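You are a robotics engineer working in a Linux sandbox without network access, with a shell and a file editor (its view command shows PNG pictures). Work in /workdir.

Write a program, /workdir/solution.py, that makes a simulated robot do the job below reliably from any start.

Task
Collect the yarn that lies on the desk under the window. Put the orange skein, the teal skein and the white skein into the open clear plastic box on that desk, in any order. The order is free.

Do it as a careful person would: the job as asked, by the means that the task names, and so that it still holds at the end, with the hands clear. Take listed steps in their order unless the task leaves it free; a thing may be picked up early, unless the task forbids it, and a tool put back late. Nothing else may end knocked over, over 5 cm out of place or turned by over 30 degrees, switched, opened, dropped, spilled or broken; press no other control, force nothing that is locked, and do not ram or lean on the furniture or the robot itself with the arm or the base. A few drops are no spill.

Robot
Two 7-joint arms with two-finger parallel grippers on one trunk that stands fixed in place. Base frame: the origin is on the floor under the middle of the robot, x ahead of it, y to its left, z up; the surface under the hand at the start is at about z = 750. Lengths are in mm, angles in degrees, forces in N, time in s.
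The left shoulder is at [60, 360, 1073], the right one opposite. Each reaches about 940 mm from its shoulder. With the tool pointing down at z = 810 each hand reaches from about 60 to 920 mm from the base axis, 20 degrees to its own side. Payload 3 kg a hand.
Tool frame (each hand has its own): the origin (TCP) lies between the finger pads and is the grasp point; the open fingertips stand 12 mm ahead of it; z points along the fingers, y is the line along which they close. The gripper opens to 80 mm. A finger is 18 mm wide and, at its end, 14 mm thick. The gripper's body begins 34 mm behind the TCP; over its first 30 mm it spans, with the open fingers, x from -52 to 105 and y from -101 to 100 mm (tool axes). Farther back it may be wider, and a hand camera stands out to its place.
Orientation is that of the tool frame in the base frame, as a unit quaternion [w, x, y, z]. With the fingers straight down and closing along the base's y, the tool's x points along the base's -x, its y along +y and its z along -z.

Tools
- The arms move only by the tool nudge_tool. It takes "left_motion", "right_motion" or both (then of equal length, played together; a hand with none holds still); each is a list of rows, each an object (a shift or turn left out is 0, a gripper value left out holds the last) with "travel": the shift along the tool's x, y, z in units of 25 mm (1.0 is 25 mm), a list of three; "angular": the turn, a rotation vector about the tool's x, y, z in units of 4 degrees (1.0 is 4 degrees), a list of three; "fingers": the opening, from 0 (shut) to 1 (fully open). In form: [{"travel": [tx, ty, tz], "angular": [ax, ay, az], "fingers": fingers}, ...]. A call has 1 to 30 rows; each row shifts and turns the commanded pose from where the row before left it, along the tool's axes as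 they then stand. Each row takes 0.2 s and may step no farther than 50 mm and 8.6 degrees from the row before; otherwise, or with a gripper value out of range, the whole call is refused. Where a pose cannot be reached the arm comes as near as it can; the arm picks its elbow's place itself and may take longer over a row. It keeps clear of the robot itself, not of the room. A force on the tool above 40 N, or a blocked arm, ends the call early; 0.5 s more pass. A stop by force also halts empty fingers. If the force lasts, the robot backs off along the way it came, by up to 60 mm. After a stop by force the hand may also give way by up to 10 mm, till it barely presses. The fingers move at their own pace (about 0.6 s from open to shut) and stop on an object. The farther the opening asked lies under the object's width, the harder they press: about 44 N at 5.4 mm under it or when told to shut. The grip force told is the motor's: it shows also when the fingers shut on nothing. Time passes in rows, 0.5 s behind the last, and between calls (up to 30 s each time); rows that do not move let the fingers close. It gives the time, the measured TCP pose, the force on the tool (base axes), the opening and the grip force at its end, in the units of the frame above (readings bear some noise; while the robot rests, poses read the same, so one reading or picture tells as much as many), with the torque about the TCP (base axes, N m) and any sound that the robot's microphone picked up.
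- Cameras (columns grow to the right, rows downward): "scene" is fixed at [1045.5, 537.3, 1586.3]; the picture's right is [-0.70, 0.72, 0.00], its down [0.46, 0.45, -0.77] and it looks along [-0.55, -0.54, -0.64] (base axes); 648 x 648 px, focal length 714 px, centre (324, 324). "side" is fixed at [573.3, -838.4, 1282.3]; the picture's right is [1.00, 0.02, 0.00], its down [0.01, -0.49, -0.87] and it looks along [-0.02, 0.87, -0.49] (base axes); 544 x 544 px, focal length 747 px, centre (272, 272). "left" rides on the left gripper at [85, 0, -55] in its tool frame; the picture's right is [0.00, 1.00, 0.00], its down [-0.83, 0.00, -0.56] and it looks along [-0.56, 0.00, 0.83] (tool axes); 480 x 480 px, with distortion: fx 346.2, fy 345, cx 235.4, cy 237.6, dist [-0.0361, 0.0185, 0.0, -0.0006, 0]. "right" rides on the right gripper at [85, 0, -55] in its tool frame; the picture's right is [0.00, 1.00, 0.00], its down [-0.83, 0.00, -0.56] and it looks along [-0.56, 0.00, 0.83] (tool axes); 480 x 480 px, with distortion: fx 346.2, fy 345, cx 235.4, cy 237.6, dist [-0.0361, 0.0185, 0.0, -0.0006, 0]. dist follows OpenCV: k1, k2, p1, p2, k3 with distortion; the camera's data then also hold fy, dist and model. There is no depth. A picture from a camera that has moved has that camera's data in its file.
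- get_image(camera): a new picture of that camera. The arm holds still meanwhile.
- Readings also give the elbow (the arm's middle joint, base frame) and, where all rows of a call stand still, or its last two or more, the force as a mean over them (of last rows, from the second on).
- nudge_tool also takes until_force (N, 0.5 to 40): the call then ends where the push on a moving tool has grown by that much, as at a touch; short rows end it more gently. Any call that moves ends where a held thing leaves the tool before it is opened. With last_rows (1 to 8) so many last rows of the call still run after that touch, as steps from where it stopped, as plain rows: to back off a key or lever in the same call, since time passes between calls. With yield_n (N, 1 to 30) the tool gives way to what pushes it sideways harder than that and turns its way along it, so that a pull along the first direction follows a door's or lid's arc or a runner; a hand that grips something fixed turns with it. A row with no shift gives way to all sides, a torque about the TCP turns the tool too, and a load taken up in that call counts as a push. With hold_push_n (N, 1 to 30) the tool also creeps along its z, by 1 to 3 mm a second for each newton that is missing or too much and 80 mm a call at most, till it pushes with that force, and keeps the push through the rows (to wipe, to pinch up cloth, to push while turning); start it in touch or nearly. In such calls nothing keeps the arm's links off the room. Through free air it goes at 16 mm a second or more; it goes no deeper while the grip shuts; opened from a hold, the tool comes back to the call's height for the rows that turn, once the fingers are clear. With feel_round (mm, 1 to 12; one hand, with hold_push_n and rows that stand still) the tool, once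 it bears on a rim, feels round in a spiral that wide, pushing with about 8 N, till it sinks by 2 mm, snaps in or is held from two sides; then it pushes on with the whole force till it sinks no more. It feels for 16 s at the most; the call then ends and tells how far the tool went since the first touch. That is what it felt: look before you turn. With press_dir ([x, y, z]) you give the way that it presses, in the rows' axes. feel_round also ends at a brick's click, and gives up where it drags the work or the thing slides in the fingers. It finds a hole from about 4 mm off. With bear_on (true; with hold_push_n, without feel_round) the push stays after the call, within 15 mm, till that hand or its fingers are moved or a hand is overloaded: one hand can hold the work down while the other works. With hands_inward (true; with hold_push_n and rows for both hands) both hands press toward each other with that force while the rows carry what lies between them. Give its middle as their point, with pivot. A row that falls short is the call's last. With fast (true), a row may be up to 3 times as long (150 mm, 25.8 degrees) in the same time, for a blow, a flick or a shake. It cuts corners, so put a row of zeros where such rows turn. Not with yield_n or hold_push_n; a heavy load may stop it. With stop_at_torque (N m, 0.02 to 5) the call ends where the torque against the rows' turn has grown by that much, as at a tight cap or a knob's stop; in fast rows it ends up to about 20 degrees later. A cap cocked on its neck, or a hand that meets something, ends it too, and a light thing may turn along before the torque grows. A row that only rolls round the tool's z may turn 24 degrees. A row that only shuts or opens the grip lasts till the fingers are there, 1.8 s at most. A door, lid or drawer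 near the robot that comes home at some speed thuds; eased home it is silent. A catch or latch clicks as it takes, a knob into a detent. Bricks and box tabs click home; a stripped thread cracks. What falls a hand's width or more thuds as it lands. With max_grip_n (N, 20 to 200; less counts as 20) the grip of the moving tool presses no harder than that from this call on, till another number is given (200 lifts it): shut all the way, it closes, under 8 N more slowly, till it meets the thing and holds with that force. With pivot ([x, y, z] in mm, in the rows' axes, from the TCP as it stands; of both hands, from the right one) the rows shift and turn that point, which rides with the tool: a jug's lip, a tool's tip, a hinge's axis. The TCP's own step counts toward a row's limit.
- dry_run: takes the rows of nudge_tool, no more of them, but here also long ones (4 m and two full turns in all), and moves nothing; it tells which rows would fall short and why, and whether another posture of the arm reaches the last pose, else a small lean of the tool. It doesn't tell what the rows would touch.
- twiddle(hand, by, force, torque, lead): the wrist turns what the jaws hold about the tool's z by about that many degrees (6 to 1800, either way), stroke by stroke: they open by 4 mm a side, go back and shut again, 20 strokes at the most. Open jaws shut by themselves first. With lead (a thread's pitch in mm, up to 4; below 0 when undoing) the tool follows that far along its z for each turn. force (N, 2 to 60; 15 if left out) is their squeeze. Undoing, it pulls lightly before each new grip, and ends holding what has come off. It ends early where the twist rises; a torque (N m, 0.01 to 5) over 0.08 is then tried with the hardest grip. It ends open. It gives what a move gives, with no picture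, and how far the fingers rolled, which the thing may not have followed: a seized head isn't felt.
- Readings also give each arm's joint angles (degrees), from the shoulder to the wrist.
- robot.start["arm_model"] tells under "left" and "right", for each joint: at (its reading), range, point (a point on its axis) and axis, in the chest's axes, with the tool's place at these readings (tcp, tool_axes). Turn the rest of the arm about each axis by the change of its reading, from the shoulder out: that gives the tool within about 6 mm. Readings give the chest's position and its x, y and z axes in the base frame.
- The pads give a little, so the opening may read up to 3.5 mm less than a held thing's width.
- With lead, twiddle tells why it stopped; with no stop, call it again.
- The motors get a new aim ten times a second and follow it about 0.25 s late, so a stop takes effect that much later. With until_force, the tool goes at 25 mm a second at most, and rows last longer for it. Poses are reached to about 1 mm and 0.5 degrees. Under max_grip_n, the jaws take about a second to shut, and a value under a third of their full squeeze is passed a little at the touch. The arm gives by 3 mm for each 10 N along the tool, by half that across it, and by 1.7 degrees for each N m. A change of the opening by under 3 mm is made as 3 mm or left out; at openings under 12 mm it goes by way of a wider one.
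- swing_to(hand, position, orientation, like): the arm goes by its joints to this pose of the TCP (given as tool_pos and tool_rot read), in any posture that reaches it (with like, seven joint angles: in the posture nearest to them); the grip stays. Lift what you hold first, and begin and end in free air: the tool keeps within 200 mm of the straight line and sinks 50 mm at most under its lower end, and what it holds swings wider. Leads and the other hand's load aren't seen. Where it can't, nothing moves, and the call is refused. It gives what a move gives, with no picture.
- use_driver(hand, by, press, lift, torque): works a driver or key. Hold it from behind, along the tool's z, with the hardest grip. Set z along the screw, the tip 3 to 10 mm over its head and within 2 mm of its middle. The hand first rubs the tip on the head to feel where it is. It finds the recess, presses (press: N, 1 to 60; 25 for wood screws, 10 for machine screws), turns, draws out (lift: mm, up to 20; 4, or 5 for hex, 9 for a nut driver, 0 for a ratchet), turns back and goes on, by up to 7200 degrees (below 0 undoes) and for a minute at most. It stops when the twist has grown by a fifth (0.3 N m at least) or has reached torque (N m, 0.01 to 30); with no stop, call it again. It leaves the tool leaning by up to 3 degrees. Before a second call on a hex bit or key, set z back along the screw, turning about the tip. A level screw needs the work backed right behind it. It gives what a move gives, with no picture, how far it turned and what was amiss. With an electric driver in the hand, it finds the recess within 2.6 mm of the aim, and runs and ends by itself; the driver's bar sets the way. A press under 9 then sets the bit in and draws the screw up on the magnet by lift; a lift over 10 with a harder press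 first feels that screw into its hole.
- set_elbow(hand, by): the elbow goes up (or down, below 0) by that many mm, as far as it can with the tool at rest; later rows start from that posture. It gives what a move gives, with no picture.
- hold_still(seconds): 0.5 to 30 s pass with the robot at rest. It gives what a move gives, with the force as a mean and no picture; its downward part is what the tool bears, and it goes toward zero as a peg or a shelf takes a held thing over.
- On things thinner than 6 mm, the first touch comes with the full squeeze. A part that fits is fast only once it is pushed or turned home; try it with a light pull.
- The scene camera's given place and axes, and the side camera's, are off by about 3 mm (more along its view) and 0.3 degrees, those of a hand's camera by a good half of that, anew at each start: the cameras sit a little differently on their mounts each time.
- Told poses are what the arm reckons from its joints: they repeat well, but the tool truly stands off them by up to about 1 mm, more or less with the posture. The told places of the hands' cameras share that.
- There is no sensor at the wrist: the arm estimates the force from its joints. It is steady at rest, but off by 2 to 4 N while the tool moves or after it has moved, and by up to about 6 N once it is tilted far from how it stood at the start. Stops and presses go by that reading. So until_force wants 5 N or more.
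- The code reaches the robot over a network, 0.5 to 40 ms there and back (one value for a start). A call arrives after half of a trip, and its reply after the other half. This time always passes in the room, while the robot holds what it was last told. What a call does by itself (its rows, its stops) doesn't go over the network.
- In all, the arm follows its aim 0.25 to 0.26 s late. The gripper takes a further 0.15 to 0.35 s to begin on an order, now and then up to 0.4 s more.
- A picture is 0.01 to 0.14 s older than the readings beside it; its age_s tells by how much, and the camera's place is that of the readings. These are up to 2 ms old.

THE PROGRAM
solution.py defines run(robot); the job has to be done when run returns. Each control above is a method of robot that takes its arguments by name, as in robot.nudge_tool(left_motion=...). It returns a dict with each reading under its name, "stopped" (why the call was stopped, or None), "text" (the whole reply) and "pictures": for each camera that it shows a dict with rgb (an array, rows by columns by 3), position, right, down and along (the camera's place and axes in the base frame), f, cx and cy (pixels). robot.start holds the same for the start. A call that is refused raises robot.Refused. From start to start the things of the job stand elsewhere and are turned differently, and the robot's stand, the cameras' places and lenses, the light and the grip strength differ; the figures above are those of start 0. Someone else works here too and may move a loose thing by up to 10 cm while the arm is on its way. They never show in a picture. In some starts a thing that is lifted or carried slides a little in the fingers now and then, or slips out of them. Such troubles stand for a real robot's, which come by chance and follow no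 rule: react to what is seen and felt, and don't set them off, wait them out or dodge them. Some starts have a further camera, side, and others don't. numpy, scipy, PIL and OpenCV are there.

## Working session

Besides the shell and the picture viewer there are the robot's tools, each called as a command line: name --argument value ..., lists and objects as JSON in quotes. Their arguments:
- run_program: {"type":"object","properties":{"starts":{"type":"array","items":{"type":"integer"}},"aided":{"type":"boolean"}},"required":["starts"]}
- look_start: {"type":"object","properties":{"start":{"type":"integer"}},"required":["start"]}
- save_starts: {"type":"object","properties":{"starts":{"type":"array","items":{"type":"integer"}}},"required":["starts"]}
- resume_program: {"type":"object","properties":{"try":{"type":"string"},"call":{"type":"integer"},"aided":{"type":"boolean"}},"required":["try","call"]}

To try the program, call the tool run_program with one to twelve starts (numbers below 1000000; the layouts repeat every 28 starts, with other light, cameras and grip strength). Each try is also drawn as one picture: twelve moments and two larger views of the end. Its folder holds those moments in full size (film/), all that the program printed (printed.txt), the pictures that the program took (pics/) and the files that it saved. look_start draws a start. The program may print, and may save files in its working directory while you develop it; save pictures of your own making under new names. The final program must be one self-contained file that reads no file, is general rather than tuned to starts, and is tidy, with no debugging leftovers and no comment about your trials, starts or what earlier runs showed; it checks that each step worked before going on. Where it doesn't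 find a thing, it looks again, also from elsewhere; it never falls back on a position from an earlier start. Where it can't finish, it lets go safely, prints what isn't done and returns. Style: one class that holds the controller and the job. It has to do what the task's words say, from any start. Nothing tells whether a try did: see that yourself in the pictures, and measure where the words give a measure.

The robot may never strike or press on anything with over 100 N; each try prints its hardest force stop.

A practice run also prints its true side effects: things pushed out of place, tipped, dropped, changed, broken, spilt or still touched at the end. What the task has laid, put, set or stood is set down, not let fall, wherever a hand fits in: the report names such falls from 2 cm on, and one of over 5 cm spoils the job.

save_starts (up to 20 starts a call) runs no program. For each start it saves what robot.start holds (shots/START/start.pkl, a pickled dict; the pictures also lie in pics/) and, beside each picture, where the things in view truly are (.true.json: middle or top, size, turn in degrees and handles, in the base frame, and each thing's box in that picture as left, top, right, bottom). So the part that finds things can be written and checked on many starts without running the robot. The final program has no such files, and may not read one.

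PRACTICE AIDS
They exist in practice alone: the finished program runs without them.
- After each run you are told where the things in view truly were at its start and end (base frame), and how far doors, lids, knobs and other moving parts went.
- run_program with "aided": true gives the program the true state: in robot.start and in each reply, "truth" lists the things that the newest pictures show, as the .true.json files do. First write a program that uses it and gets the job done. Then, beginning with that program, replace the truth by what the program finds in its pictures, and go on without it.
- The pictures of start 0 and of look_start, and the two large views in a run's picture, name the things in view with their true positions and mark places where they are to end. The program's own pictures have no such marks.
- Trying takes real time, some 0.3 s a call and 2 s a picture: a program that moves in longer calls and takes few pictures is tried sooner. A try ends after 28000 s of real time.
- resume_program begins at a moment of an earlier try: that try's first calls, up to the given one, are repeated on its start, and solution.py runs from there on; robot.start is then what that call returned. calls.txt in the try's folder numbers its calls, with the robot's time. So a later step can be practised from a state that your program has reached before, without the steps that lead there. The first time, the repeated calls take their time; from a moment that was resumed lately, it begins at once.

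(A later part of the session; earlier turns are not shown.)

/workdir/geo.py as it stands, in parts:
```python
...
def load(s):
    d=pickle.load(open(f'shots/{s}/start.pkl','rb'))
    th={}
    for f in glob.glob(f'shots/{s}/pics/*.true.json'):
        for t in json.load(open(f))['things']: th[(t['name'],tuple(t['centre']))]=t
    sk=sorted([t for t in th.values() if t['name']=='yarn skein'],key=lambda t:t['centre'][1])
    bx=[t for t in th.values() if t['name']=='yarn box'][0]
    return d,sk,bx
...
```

```bash
cd /workdir && ls && cat src/geom.py && cat explib.py && cat proto.py && cat geo.py
```

```text
ana0.py
explib.py
geo.py
mont.py
mp.py
pics
proto.py
runs
shots
solution.py
src
start0
summ.py
t1.py
t2.py
v
import itertools
from collections import namedtuple

import cv2
import numpy as np
from scipy import ndimage
from scipy.spatial.transform import Rotation

# Lengths are in mm, angles in degrees, forces in N; places are in the base frame.
DESK_Z = 750.0
SKEIN_SIZE = (160.0, 72.0, 75.0)
BOX_SIZE = (248.0, 298.0, 160.0)
BOX_WALL = 4.0
RIM_Z = DESK_Z + BOX_SIZE[2]
COLOURS = ("orange", "teal", "white")

OPEN = 80.0
TIP_AHEAD = 12.0
GRIP_DEPTH = 27.0           # of the TCP under the top of a skein
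GRIP_FORCE = 30.0
TRAVEL_Z = 995.0            # a held skein clears the rim from this height of the TCP
WRIST_REACH = 705.0         # from the shoulder, with the elbow still bent

# An upright block: middle, heading of its length, size.
Block = namedtuple("Block", "x y z yaw length width height")
# A pose of the TCP: yaw 0 has the camera toward the robot; lean tips the hand away from it.
Pose = namedtuple("Pose", "x y z yaw lean", defaults=(0.0, 0.0))


# ---------------------------------------------------------------------------- geometry

def heading(yaw):
    """Level unit vector at this yaw."""
    return np.array([np.cos(np.radians(yaw)), np.sin(np.radians(yaw)), 0.0])


def wrap(angle, period=360.0):
    return (angle + period / 2) % period - period / 2


def place_of(thing):
    return np.array(thing[:3], float)


def shifted(thing, by):
    x, y, z = place_of(thing) + by
    return thing._replace(x=x, y=y, z=z)


def top_of(block):
    return block.z + block.height / 2


def axes_of(thing):
    """Columns: along, across and up."""
    return np.column_stack([heading(thing.yaw), heading(thing.yaw + 90), [0, 0, 1]])


def local(points, thing):
    return (points - place_of(thing)) @ axes_of(thing)


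def tool_axes(pose):
    turn = Rotation.from_euler("ZY", [pose.yaw, pose.lean], degrees=True)
    return turn.as_matrix() @ np.diag([-1.0, 1.0, -1.0])


def surface(*spans, spacing=9.0):
    """Points on the faces of a cuboid given by its three (low, high) spans."""
    ticks = [np.linspace(a, b, int(np.ceil(abs(b - a) / spacing)) + 1) for a, b in spans]
    points = np.stack(np.meshgrid(*ticks), -1).reshape(-1, 3)
    return points[np.isclose(points[:, :, None], np.array(spans)).any(axis=(1, 2))]


HAND_BODY = np.vstack([
    surface((-30, 30), (-101, 101), (-108, -36)),
    surface((-52, -30), (-17, 17), (-83, -45)),                 # block on the back
    surface((30, 80), (-6, 6), (-100, -72)),                    # camera stalk
    surface((76, 111), (-14, 14), (-86, -51)),                  # camera
    surface((-45, 45), (-93, 45), (-155, -110), spacing=20),    # flange
    surface((-52, 52), (-52, 52), (-270, -155), spacing=30),    # wrist
])
FINGER = np.vstack([surface((-9, 9), (0, 15), (-10, TIP_AHEAD), spacing=5),
                    surface((-10, 10), (0, 24), (-36, -14), spacing=5)])


def hand_points(pose, opening):
    finger = FINGER + [0, opening / 2, 0]
    points = np.vstack([HAND_BODY, finger, finger * [1, -1, 1]])
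    return points @ tool_axes(pose).T + place_of(pose)


def block_points(block):
    """Outline of a block, just over its foot."""
    ring = surface((-block.length / 2, block.length / 2), (-block.width / 2, block.width / 2),
                   (0, 1e-2))
    ring = ring[(np.abs(ring[:, :2]) > np.array(block[4:6]) / 2 - 1).any(axis=1)]
    return ring @ axes_of(block).T + place_of(block) - [0, 0, block.height / 2 - 12]


def clearance(points, blocks):
    """Least distance from the points to the blocks, taken as solid down to the desk."""
    least = np.inf
    for block in blocks:
        out = local(points, block)
        out[:, :2] = np.abs(out[:, :2])
        out -= np.array(block[4:]) / 2
        distance = np.linalg.norm(np.maximum(out, 0), axis=1) + np.minimum(out.max(axis=1), 0)
        least = min(least, distance.min())
    return least


def walls_of(box):
    along, across = heading(box.yaw), heading(box.yaw + 90)
    return [wall for side in (-0.5, 0.5) for wall in (
        shifted(box, side * (box.length - BOX_WALL) * along)._replace(length=BOX_WALL),
        shifted(box, side * (box.width - BOX_WALL) * across)._replace(width=BOX_WALL))]


def lies_in(skein, box):
    u, v, _ = np.abs(local(place_of(skein), box))
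    return u < box.length / 2 - 25 and v < box.width / 2 - 25 and skein.z < RIM_Z - 20
import numpy as np
from scipy.spatial.transform import Rotation as Rot
R0=np.diag([-1.,1,-1])
def Rz(a): return Rot.from_euler('z',a,degrees=True).as_matrix()
def ori(yaw,roll=0,pitch=0):
    return Rz(yaw)@Rot.from_euler('x',roll,degrees=True).as_matrix()@Rot.from_euler('y',pitch,degrees=True).as_matrix()@R0
class X:
    def __init__(s,robot): s.r=robot; s.st=robot.start; s.truth=robot.start.get('truth')
    def pose(s,h):
        q=s.st[h+'_tool_rot']; return np.array(s.st[h+'_tool_pos'],float),Rot.from_quat([*q[1:],q[0]]).as_matrix()
    def rows(s,h,p,R,step,turn=8):
        p0,Ra=s.pose(h); rv=Rot.from_matrix(Ra.T@R).as_rotvec()
        n=int(max(1,np.ceil(np.linalg.norm(p-p0)/step),np.ceil(np.degrees(np.linalg.norm(rv))/turn)))
        return [dict(travel=((Ra@Rot.from_rotvec(rv*i/n).as_matrix()).T@(p-p0)/n/25).tolist(),angular=(np.degrees(rv)/n/4).tolist()) for i in range(n)]
    def go(s,h,p,R=None,step=40,tag='',**k):
        p=np.array(p,float)
        if R is None: R=s.pose(h)[1]
        rows=s.rows(h,p,R,step)
        for i in range(0,len(rows),30):
            s.st=s.r.nudge_tool(**{h+'_motion':rows[i:i+30]},**k)
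            if s.st['stopped']: break
        s.rep(h,tag+' aim '+str(np.round(p,1)))
    def rep(s,h,tag):
        t=s.st
        print(tag,'t',t['time'],t[h+'_tool_pos'],'F',t[h+'_wrist_force'],'w',t[h+'_gripper_width'],t[h+'_gripper_force'],(t['stopped'] or '')[:90])
    def grip(s,h,w,**k):
        s.st=s.r.nudge_tool(**{h+'_motion':[dict(fingers=w/80)]},**k); s.rep(h,'grip')
    def look(s,c):
        t=s.r.get_image(camera=c); 
        if 'truth' in t: s.truth=t['truth']; s.show()
        return t
    def things(s,n):
        t=s.truth['things'] if isinstance(s.truth,dict) else s.truth
        return sorted([a for a in t if a['name']==n],key=lambda a:a['centre'][1])
    def show(s):
        print('   TRUTH',[(a['centre'],a['yaw'],a['tilt']) for a in s.things('yarn skein')+s.things('yarn box')])
def run(robot):
    from types import SimpleNamespace
    S=SimpleNamespace(st=robot.start,last={})
    def note(r,tag):
        for t in r.get('truth',{}).get('things',[]) if isinstance(r.get('truth'),dict) else r.get('truth',[]):
            pass
    x=X(robot)
    def T():
        t=robot.get_image(camera='scene'); x.truth=t['truth']
        return x.things('yarn skein'),x.things('yarn box')
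    def tr(tag,h):
        t=x.st['truth']; t=t['things'] if isinstance(t,dict) else t
        p,R=x.pose(h)
        print('##',tag,x.st['time'],np.round(p).tolist(),'w',x.st[h+'_gripper_width'],x.st[h+'_gripper_force'],[(a['name'][5:],[int(v) for v in a['centre']],int(a['yaw']),a['tilt']) for a in t if a['name'].startswith('yarn')],(x.st['stopped'] or '')[:70])
        x.truth=t
    def go(h,p,yaw,tag,step=35,**k):
        for i in range(4):
            x.go(h,p,ori(yaw),step=step,**k); tr(tag,h)
            if not (x.st['stopped'] and 'left the tool' in x.st['stopped']): break
            robot.get_image(camera=h)
    x.rep=lambda *a:None
    tr('start','left')
    go('left',[480,120,1220],0,'ov'); go('right',[480,-290,1220],0,'ov')
    x.look('left'); x.look('right')
    def near(c):
        return min(x.things('yarn skein'),key=lambda s:np.hypot(s['centre'][0]-c[0],s['centre'][1]-c[1]))
    def blk(t): return Block(*t['centre'],t['yaw'],*t['size'])
    done=0
    for it in range(6):
        box=blk(x.things('yarn box')[0]); sk=[blk(s) for s in x.things('yarn skein')]
        cands=[]
        for s in sk:
            if lies_in(s,box): continue
            p=Pose(s.x,s.y,798,wrap(s.yaw,180))
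            if clearance(hand_points(p,80),walls_of(box)+[o for o in sk if o is not s])<3: continue
            cands.append(('left' if np.hypot(s.x-60,s.y-360)<785 else 'right',s))
        if not cands: break
        h,s=min(cands,key=lambda c:(c[0],-c[1].y))
        if h=='right': go('left',[520,330,1200],0,'park')
        yaw=wrap(s.yaw,180)
        go(h,[s.x,s.y,995],yaw,'above'); x.look(h)
        s=blk(near(s)); yaw=wrap(s.yaw,180)
        go(h,[s.x,s.y,995],yaw,'above2')
        go(h,[s.x,s.y,870],yaw,'low',until_force=8); x.look(h)
        s2=blk(near(s))
        if np.hypot(s2.x-s.x,s2.y-s.y)>3:
            go(h,[s.x,s.y,995],yaw,'moved'); continue
        go(h,[s.x,s.y,798],yaw,'down',step=4,until_force=8)
        if x.st['stopped']:
            go(h,[s.x,s.y,995],yaw,'blocked'); continue
        x.st=robot.nudge_tool(**{h+'_motion':[dict(fingers=0)]+[{}]*4},max_grip_n=30); tr('grip',h)
        go(h,[s.x,s.y,995],yaw,'lift',step=20); x.look(h)
        box=blk(x.things('yarn box')[0])
        if h=='left':
            by=wrap(box.yaw,180); tgt=place_of(box)+16*heading(by); tgt[2]=995; z=802+75*done
        else:
            by=0; tgt=np.array([650,-40,995.]); z=798
        if x.st[h+'_gripper_width']>20:
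            go(h,tgt,by,'carry',step=25); x.look(h)
        if x.st[h+'_gripper_width']>20:
            tgt[2]=z-8; go(h,tgt,by,'lower',step=4,until_force=6)
            done+=h=='left'
        x.grip(h,80); tr('open',h)
        p=x.pose(h)[0]; p[2]=995; go(h,p,np.degrees(np.arctan2(-x.pose(h)[1][1,0],-x.pose(h)[1][0,0])),'up')
        if h=='right': go('right',[480,-290,1220],0,'ov')
        go('left',[480,120,1220],0,'ov'); x.look('left'); x.look('right')
        if done==2: break
import numpy as np, cv2, pickle, json, glob
def proj(p,P):
    P=np.asarray(P,float)-p['position']
    z=P@np.asarray(p['along']); x=P@np.asarray(p['right'])/z; y=P@np.asarray(p['down'])/z
    if 'dist' in p:
        k1,k2,p1,p2,k3=p['dist']; r=x*x+y*y; k=1+r*(k1+r*(k2+r*k3))
        x,y=x*k+2*p1*x*y+p2*(r+2*x*x), y*k+p1*(r+2*y*y)+2*p2*x*y
    return np.stack([p['f']*x+p['cx'],p.get('fy',p['f'])*y+p['cy']],-1)
def load(s):
    d=pickle.load(open(f'shots/{s}/start.pkl','rb'))
    th={}
    for f in glob.glob(f'shots/{s}/pics/*.true.json'):
        for t in json.load(open(f))['things']: th[(t['name'],tuple(t['centre']))]=t
    sk=sorted([t for t in th.values() if t['name']=='yarn skein'],key=lambda t:t['centre'][1])
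    bx=[t for t in th.values() if t['name']=='yarn box'][0]
    return d,sk,bx
def rect(bx,a,b,z):
    y=np.radians(bx['yaw']);R=np.array([[np.cos(y),-np.sin(y)],[np.sin(y),np.cos(y)]])
    c=np.array([[a,b],[-a,b],[-a,-b],[a,-b],[a,b]],float)
    c=np.concatenate([np.linspace(c[i],c[i+1],20) for i in range(4)])
    return np.c_[c@R.T+bx['centre'][:2],np.full(len(c),z)]
```

```bash
cd /workdir && ls runs runs/009_start5 runs/009_start5/pics && cat mp.py && cat shots/0/pics/000_left.true.json | head -80 && cat start0/pics/000_left.json
```

```text
runs:
003_start20
004_start20
005_start20
006_start12
007_start20
008_start0
009_start10
009_start14
009_start17
009_start18
009_start2
009_start5

runs/009_start5:
calls.txt
film
film.png
pics
printed.txt
solution.py

runs/009_start5/pics:
000_left.json
000_left.png
000_right.json
000_right.png
000_scene.json
000_scene.png
000_side.json
000_side.png
003_left.json
003_left.png
004_right.json
004_right.png
007_left.json
007_left.png
011_left.json
011_left.png
016_right.json
016_right.png
020_right.json
020_right.png
025_right.json
025_right.png
027_right.json
027_right.png
037_left.json
037_left.png
038_right.json
038_right.png
040_left.json
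040_left.png
044_left.json
044_left.png
049_left.json
049_left.png
052_left.json
052_left.png
060_left.json
060_left.png
061_right.json
061_right.png
065_right.json
065_right.png
069_right.json
069_right.png
074_right.json
074_right.png
076_right.json
076_right.png
085_left.json
085_left.png
086_right.json
086_right.png
089_left.json
089_left.png
092_left.json
092_left.png
097_left.json
097_left.png
099_left.json
099_left.png
106_left.json
106_left.png
107_right.json
107_right.png
import sys,cv2,numpy as np,glob
def mp(files,out,sz=400,cols=4):
    ims=[]
    for f in files:
        im=cv2.resize(cv2.imread(f),(sz,sz),interpolation=cv2.INTER_AREA); cv2.putText(im,f.split('/')[-1][:-4],(5,18),0,.55,(0,255,255),2); ims.append(im)
    while len(ims)%cols: ims.append(np.zeros_like(ims[0]))
    cv2.imwrite(out,np.vstack([np.hstack(ims[i:i+cols]) for i in range(0,len(ims),cols)]))
if __name__=='__main__': mp(sys.argv[4:],sys.argv[1],int(sys.argv[2]),int(sys.argv[3]))
{"time_s": 0.0, "things": [{"name": "yarn skein", "centre": [643.0, -322.0, 787.0], "size": [160.0, 72.0, 75.0], "yaw": -180.0, "tilt": 0, "foot_top_z": [750.0, 825.0]}, {"name": "yarn box", "centre": [634.0, 250.0, 830.0], "size": [248.0, 298.0, 160.0], "yaw": -176.0, "tilt": 0, "foot_top_z": [750.0, 910.0], "box": [160, 83, 480, 308]}, {"name": "yarn skein", "centre": [755.0, -29.0, 787.0], "size": [160.0, 72.0, 75.0], "yaw": -85.0, "tilt": 0, "foot_top_z": [750.0, 825.0], "box": [70, 221, 172, 272]}, {"name": "yarn skein", "centre": [594.0, -169.0, 787.0], "size": [160.0, 72.0, 75.0], "yaw": 68.0, "tilt": 0, "foot_top_z": [750.0, 825.0], "box": [-12, 118, 65, 191]}, {"name": "webcam shutter", "centre": [913.0, 28.0, 1173.0], "handles": [[909.0, 29.0, 1173.0]], "moves": "slides", "axis": [-0.22, -0.97, 0.0], "now":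 0.0, "shut_open": [0.0, 22.0]}]}{"position": [417.9, 159.8, 1254.1], "right": [-0.0002, 1.0, -0.0007], "down": [0.827, 0.0005, 0.5623], "along": [0.5623, -0.0005, -0.827], "f": 346.2, "cx": 235.4, "cy": 237.6, "fy": 345.0, "dist": [-0.0361, 0.0185, 0.0, -0.0006, 0], "model": "radial", "age_s": 0.108}
```

```bash
cd /workdir && python mp.py v/a.png 480 4 runs/009_start5/pics/{003_left,004_right,007_left,011_left,016_right,020_right,025_right,027_right,044_left,049_left,052_left,060_left}.png
```

```text
(no output)
```

View /workdir/v/a.png

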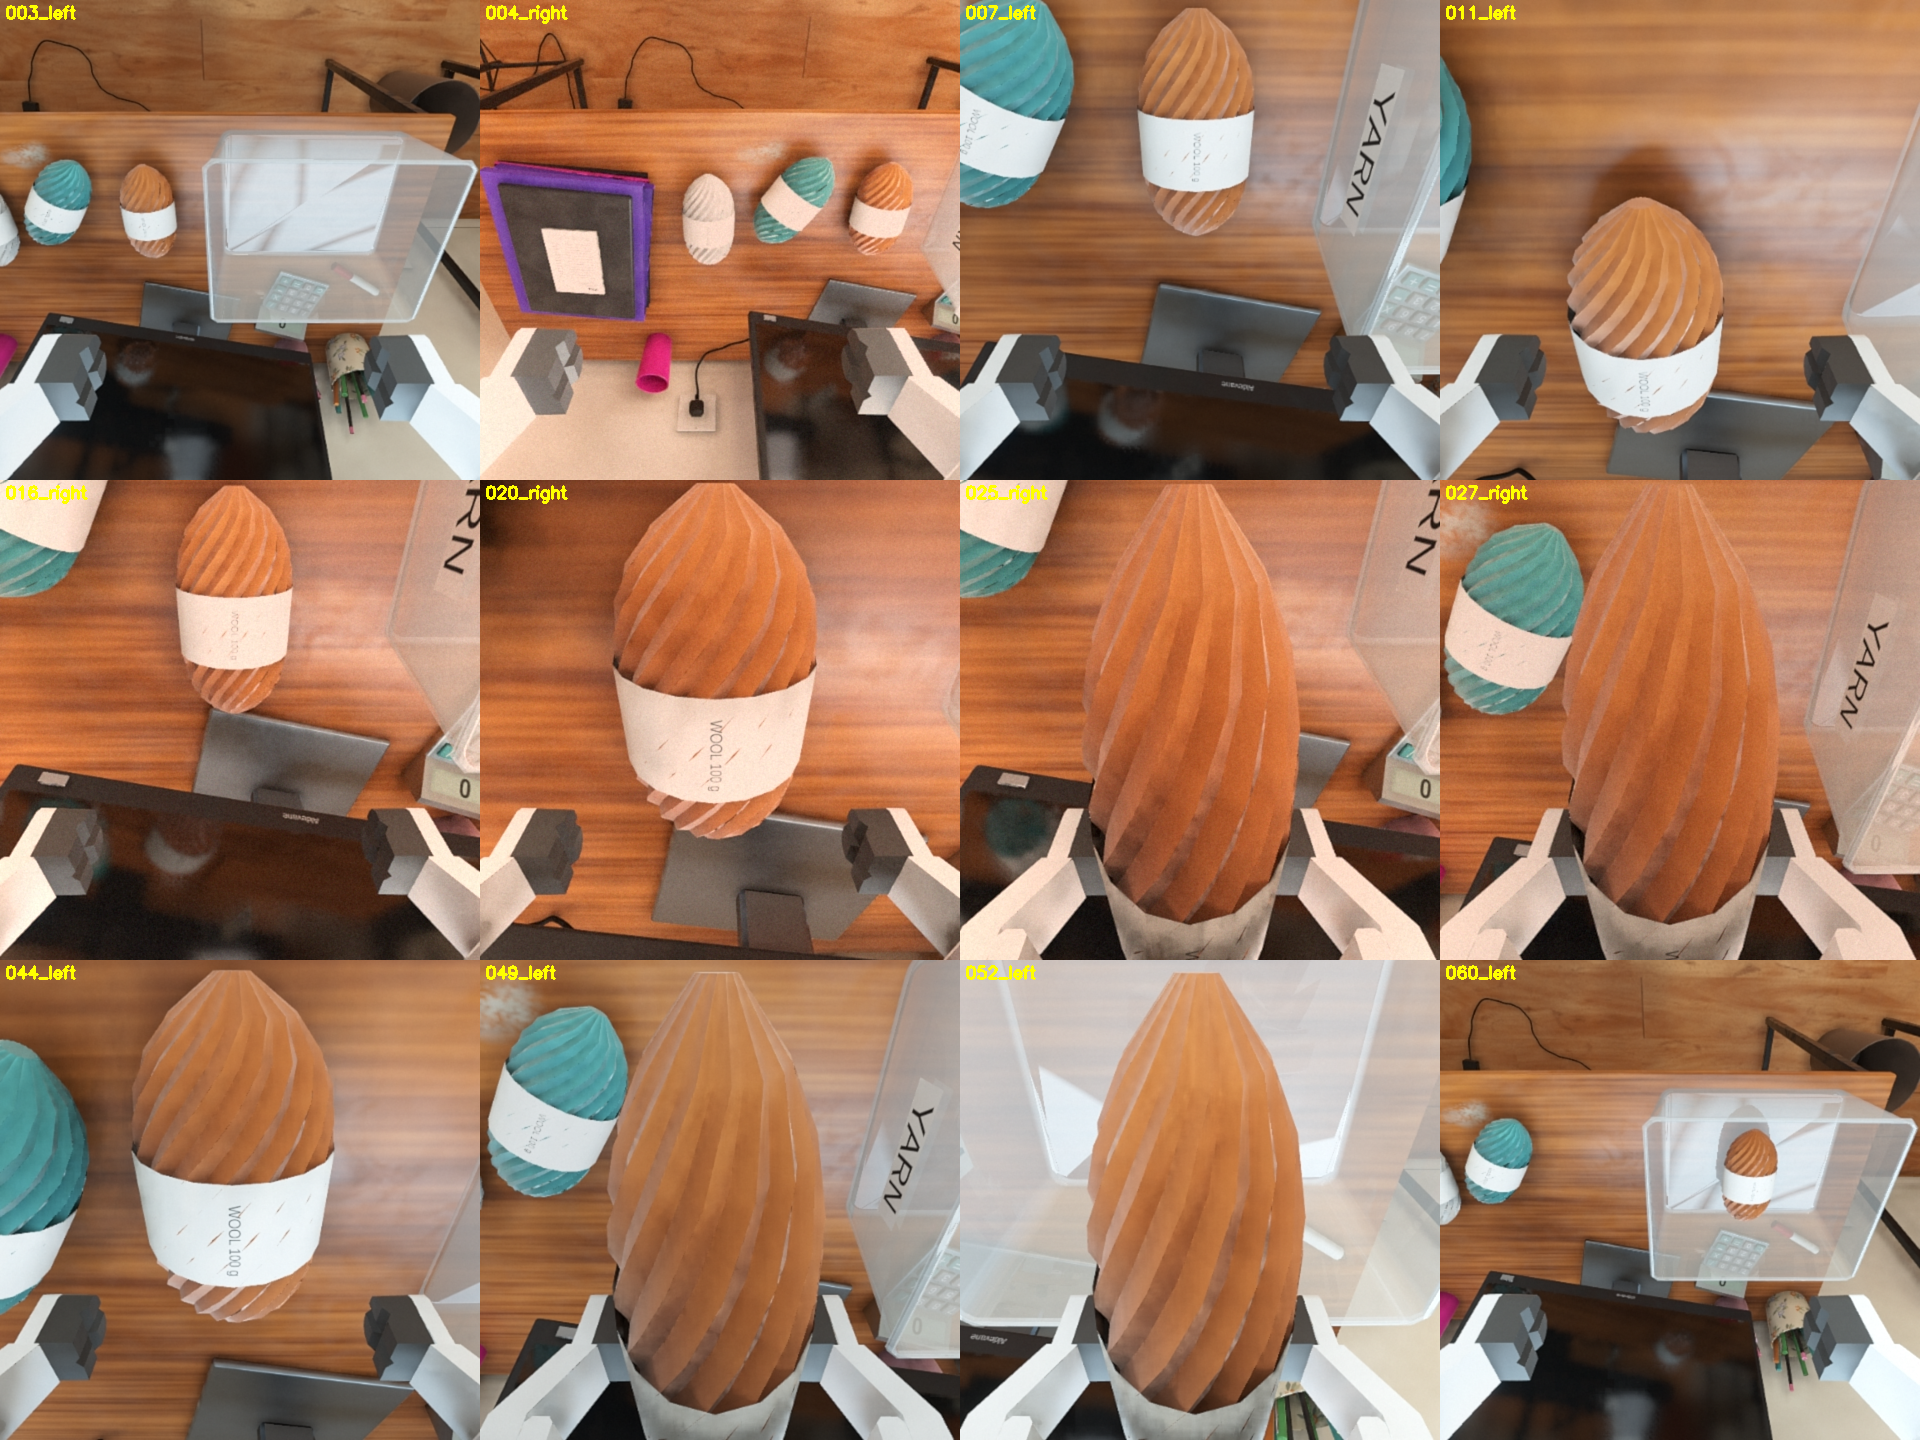

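```bash
cd /workdir && head -c 2500 runs/009_start5/printed.txt; echo; head -12 runs/009_start5/calls.txt | cut -c1-150; for s in 2 5 10 14 17 18; do echo $s $(grep -c TRUTH runs/009_start$s/printed.txt) $(ls runs/009_start$s/pics/*.png | grep -v /000_ | wc -l); done; ls runs/008_start0/pics | head -40
```

```text
## start 0.0 [586.0, 207.0, 1158.0] w 80.0 0.1 [('skein', [700, -300, 787], 0, 0), ('box', [670, 240, 830], 0, 0), ('skein', [680, -20, 787], 0, 0), ('skein', [662, -166, 787], -33, 0)] 
## ov 1.6 [480.0, 120.0, 1220.0] w 80.0 0.1 [('skein', [700, -300, 787], 0, 0), ('box', [670, 240, 830], 0, 0), ('skein', [680, -20, 787], 0, 0), ('skein', [662, -166, 787], -33, 0)] 
## ov 2.7 [480.0, -290.0, 1220.0] w 80.0 0.0 [('skein', [700, -300, 787], 0, 0), ('box', [670, 240, 830], 0, 0), ('skein', [680, -20, 787], 0, 0), ('skein', [662, -166, 787], -33, 0)] 
## above 5.2 [680.0, -21.0, 996.0] w 80.0 0.0 [('skein', [700, -300, 787], 0, 0), ('box', [670, 240, 830], 0, 0), ('skein', [680, -20, 787], 0, 0), ('skein', [662, -166, 787], -33, 0)] 
## above2 6.0 [680.0, -20.0, 994.0] w 80.0 0.1 [('skein', [700, -300, 787], 0, 0), ('box', [670, 240, 830], 0, 0), ('skein', [680, -20, 787], 0, 0), ('skein', [662, -166, 787], -33, 0)] 
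## low 11.4 [680.0, -20.0, 870.0] w 80.0 0.1 [('skein', [700, -300, 787], 0, 0), ('box', [670, 240, 830], 0, 0), ('skein', [753, -37, 787], 0, 0), ('skein', [662, -166, 787], -33, 0)] 
## moved 12.8 [680.0, -20.0, 995.0] w 80.0 0.1 [('skein', [700, -300, 787], 0, 0), ('box', [670, 240, 830], 0, 0), ('skein', [753, -37, 787], 0, 0), ('skein', [662, -166, 787], -33, 0)] 
## park 15.9 [520.0, 330.0, 1200.0] w 80.0 0.1 [('skein', [700, -300, 787], 0, 0), ('box', [670, 240, 830], 0, 0), ('skein', [753, -37, 787], 0, 0), ('skein', [662, -166, 787], -33, 0)] 
## above 19.0 [753.0, -36.0, 996.0] w 80.0 0.1 [('skein', [700, -300, 787], 0, 0), ('box', [670, 240, 830], 0, 0), ('skein', [753, -37, 787], 0, 0), ('skein', [662, -166, 787], -33, 0)] 
## above2 19.8 [753.0, -37.0, 994.0] w 80.0 0.1 [('skein', [700, -300, 787], 0, 0), ('box', [670, 240, 830], 0, 0), ('skein', [753, -37, 787], 0, 0), ('skein', [662, -166, 787], -33, 0)] 
## low 25.2 [753.0, -37.0, 870.0] w 80.0 0.0 [('skein', [700, -300, 787], 0, 0), ('box', [670, 240, 830], 0, 0), ('skein', [753, -37, 787], 0, 0), ('skein', [662, -166, 787], -33, 0)] 
## down 29.6 [753.0, -37.0, 798.0] w 80.0 0.1 [('skein', [700, -300, 787], 0, 0), ('box', [670, 240, 830], 0, 0), ('skein', [753, -37, 787], 0, 0), ('skein', [662, -166, 787], -33, 0)] 
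## grip 32.4 [753.0, -37.0, 799.0] w 41.9 24.9 [('skein', [700, -300, 787], 0, 0), ('box', [670, 240, 830], 0, 0), ('skein', [754, -38, 788], 0, 0), ('skein', [662, -166, 787], -33, 0)] 
## lift 35.1 [752.0, -37.0, 994.0] w 41.9 24.6 [('skein', [700, -300, 787], 0, 
1 1.6 s nudge_tool
2 2.7 s nudge_tool
3 2.7 s get_image
4 2.7 s get_image
5 5.2 s nudge_tool
6 5.2 s get_image
7 6.0 s nudge_tool
8 11.4 s nudge_tool
9 11.5 s get_image
10 12.8 s nudge_tool
11 15.9 s nudge_tool
12 19.0 s nudge_tool
2 0 14
5 0 28
10 0 14
14 0 32
17 0 22
18 0 14
000_left.json
000_left.png
000_right.json
000_right.png
000_scene.json
000_scene.png
000_side.json
000_side.png
002_side.json
002_side.png
005_side.json
005_side.png
```

```bash
cd /workdir && python - <<'E'
import pickle,numpy as np
d=pickle.load(open('shots/0/start.pkl','rb'))
print(d.keys())
print(d['arm_model']['left'])
print({k:(type(v),getattr(v,'shape',None)) for k,v in d['pictures']['left'].items()})
E
sed -n 1,200p runs/009_start14/printed.txt | cut -c1-210 | grep -n -i -B1 -A2 "left the tool" | head -30
```

```text
dict_keys(['stopped', 'text', 'time', 'left_tool_pos', 'left_tool_rot', 'left_wrist_force', 'left_torque', 'left_gripper_width', 'left_gripper_force', 'left_joint angles', 'left_elbow', 'right_tool_pos', 'right_tool_rot', 'right_wrist_force', 'right_torque', 'right_gripper_width', 'right_gripper_force', 'right_joint angles', 'right_elbow', 'chest position', 'chest axes', 'pictures', 'arm_model'])
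{'at': [14.59, -13.84, 8.74, 114.75, 2.11, 78.93, 22.66], 'range': [[-164.0, 164.0], [-99.0, 99.0], [-164.0, 164.0], [6.0, 174.0], [-164.0, 164.0], [-33.0, 179.0], [-209.0, 119.0]], 'point': [[60.0, 360.0, 0.0], [60.0, 360.0, 0.0], [-13.2, 379.0, 306.8], [60.3, 347.0, 326.3], [421.5, 192.8, 333.6], [421.5, 192.8, 333.6], [502.7, 158.9, 226.6]], 'axis': [[0.0, 0.0, -1.0], [0.2519, 0.9678, 0.0], [0.2315, -0.0603, -0.971], [0.3918, 0.9194, 0.0364], [-0.9056, 0.3783, 0.1918], [0.3855, 0.9227, 0.0002], [-0.0003, -0.0001, 1.0]], 'slides': [False, False, False, False, False, False, False], 'tcp': [502.7, 158.9, 126.6], 'tool_axes': [[-1.0, 0.0003, -0.0003], [0.0003, 1.0, 0.0001], [0.0003, 0.0001, -1.0]]}
{'position': (<class 'numpy.ndarray'>, (3,)), 'right': (<class 'numpy.ndarray'>, (3,)), 'down': (<class 'numpy.ndarray'>, (3,)), 'along': (<class 'numpy.ndarray'>, (3,)), 'f': (<class 'float'>, None), 'cx': (<class 'float'>, None), 'cy': (<class 'float'>, None), 'fy': (<class 'float'>, None), 'dist': (<class 'numpy.ndarray'>, (5,)), 'model': (<class 'str'>, None), 'age_s': (<class 'float'>, None), 'rgb': (<class 'numpy.ndarray'>, (480, 480, 3))}
```

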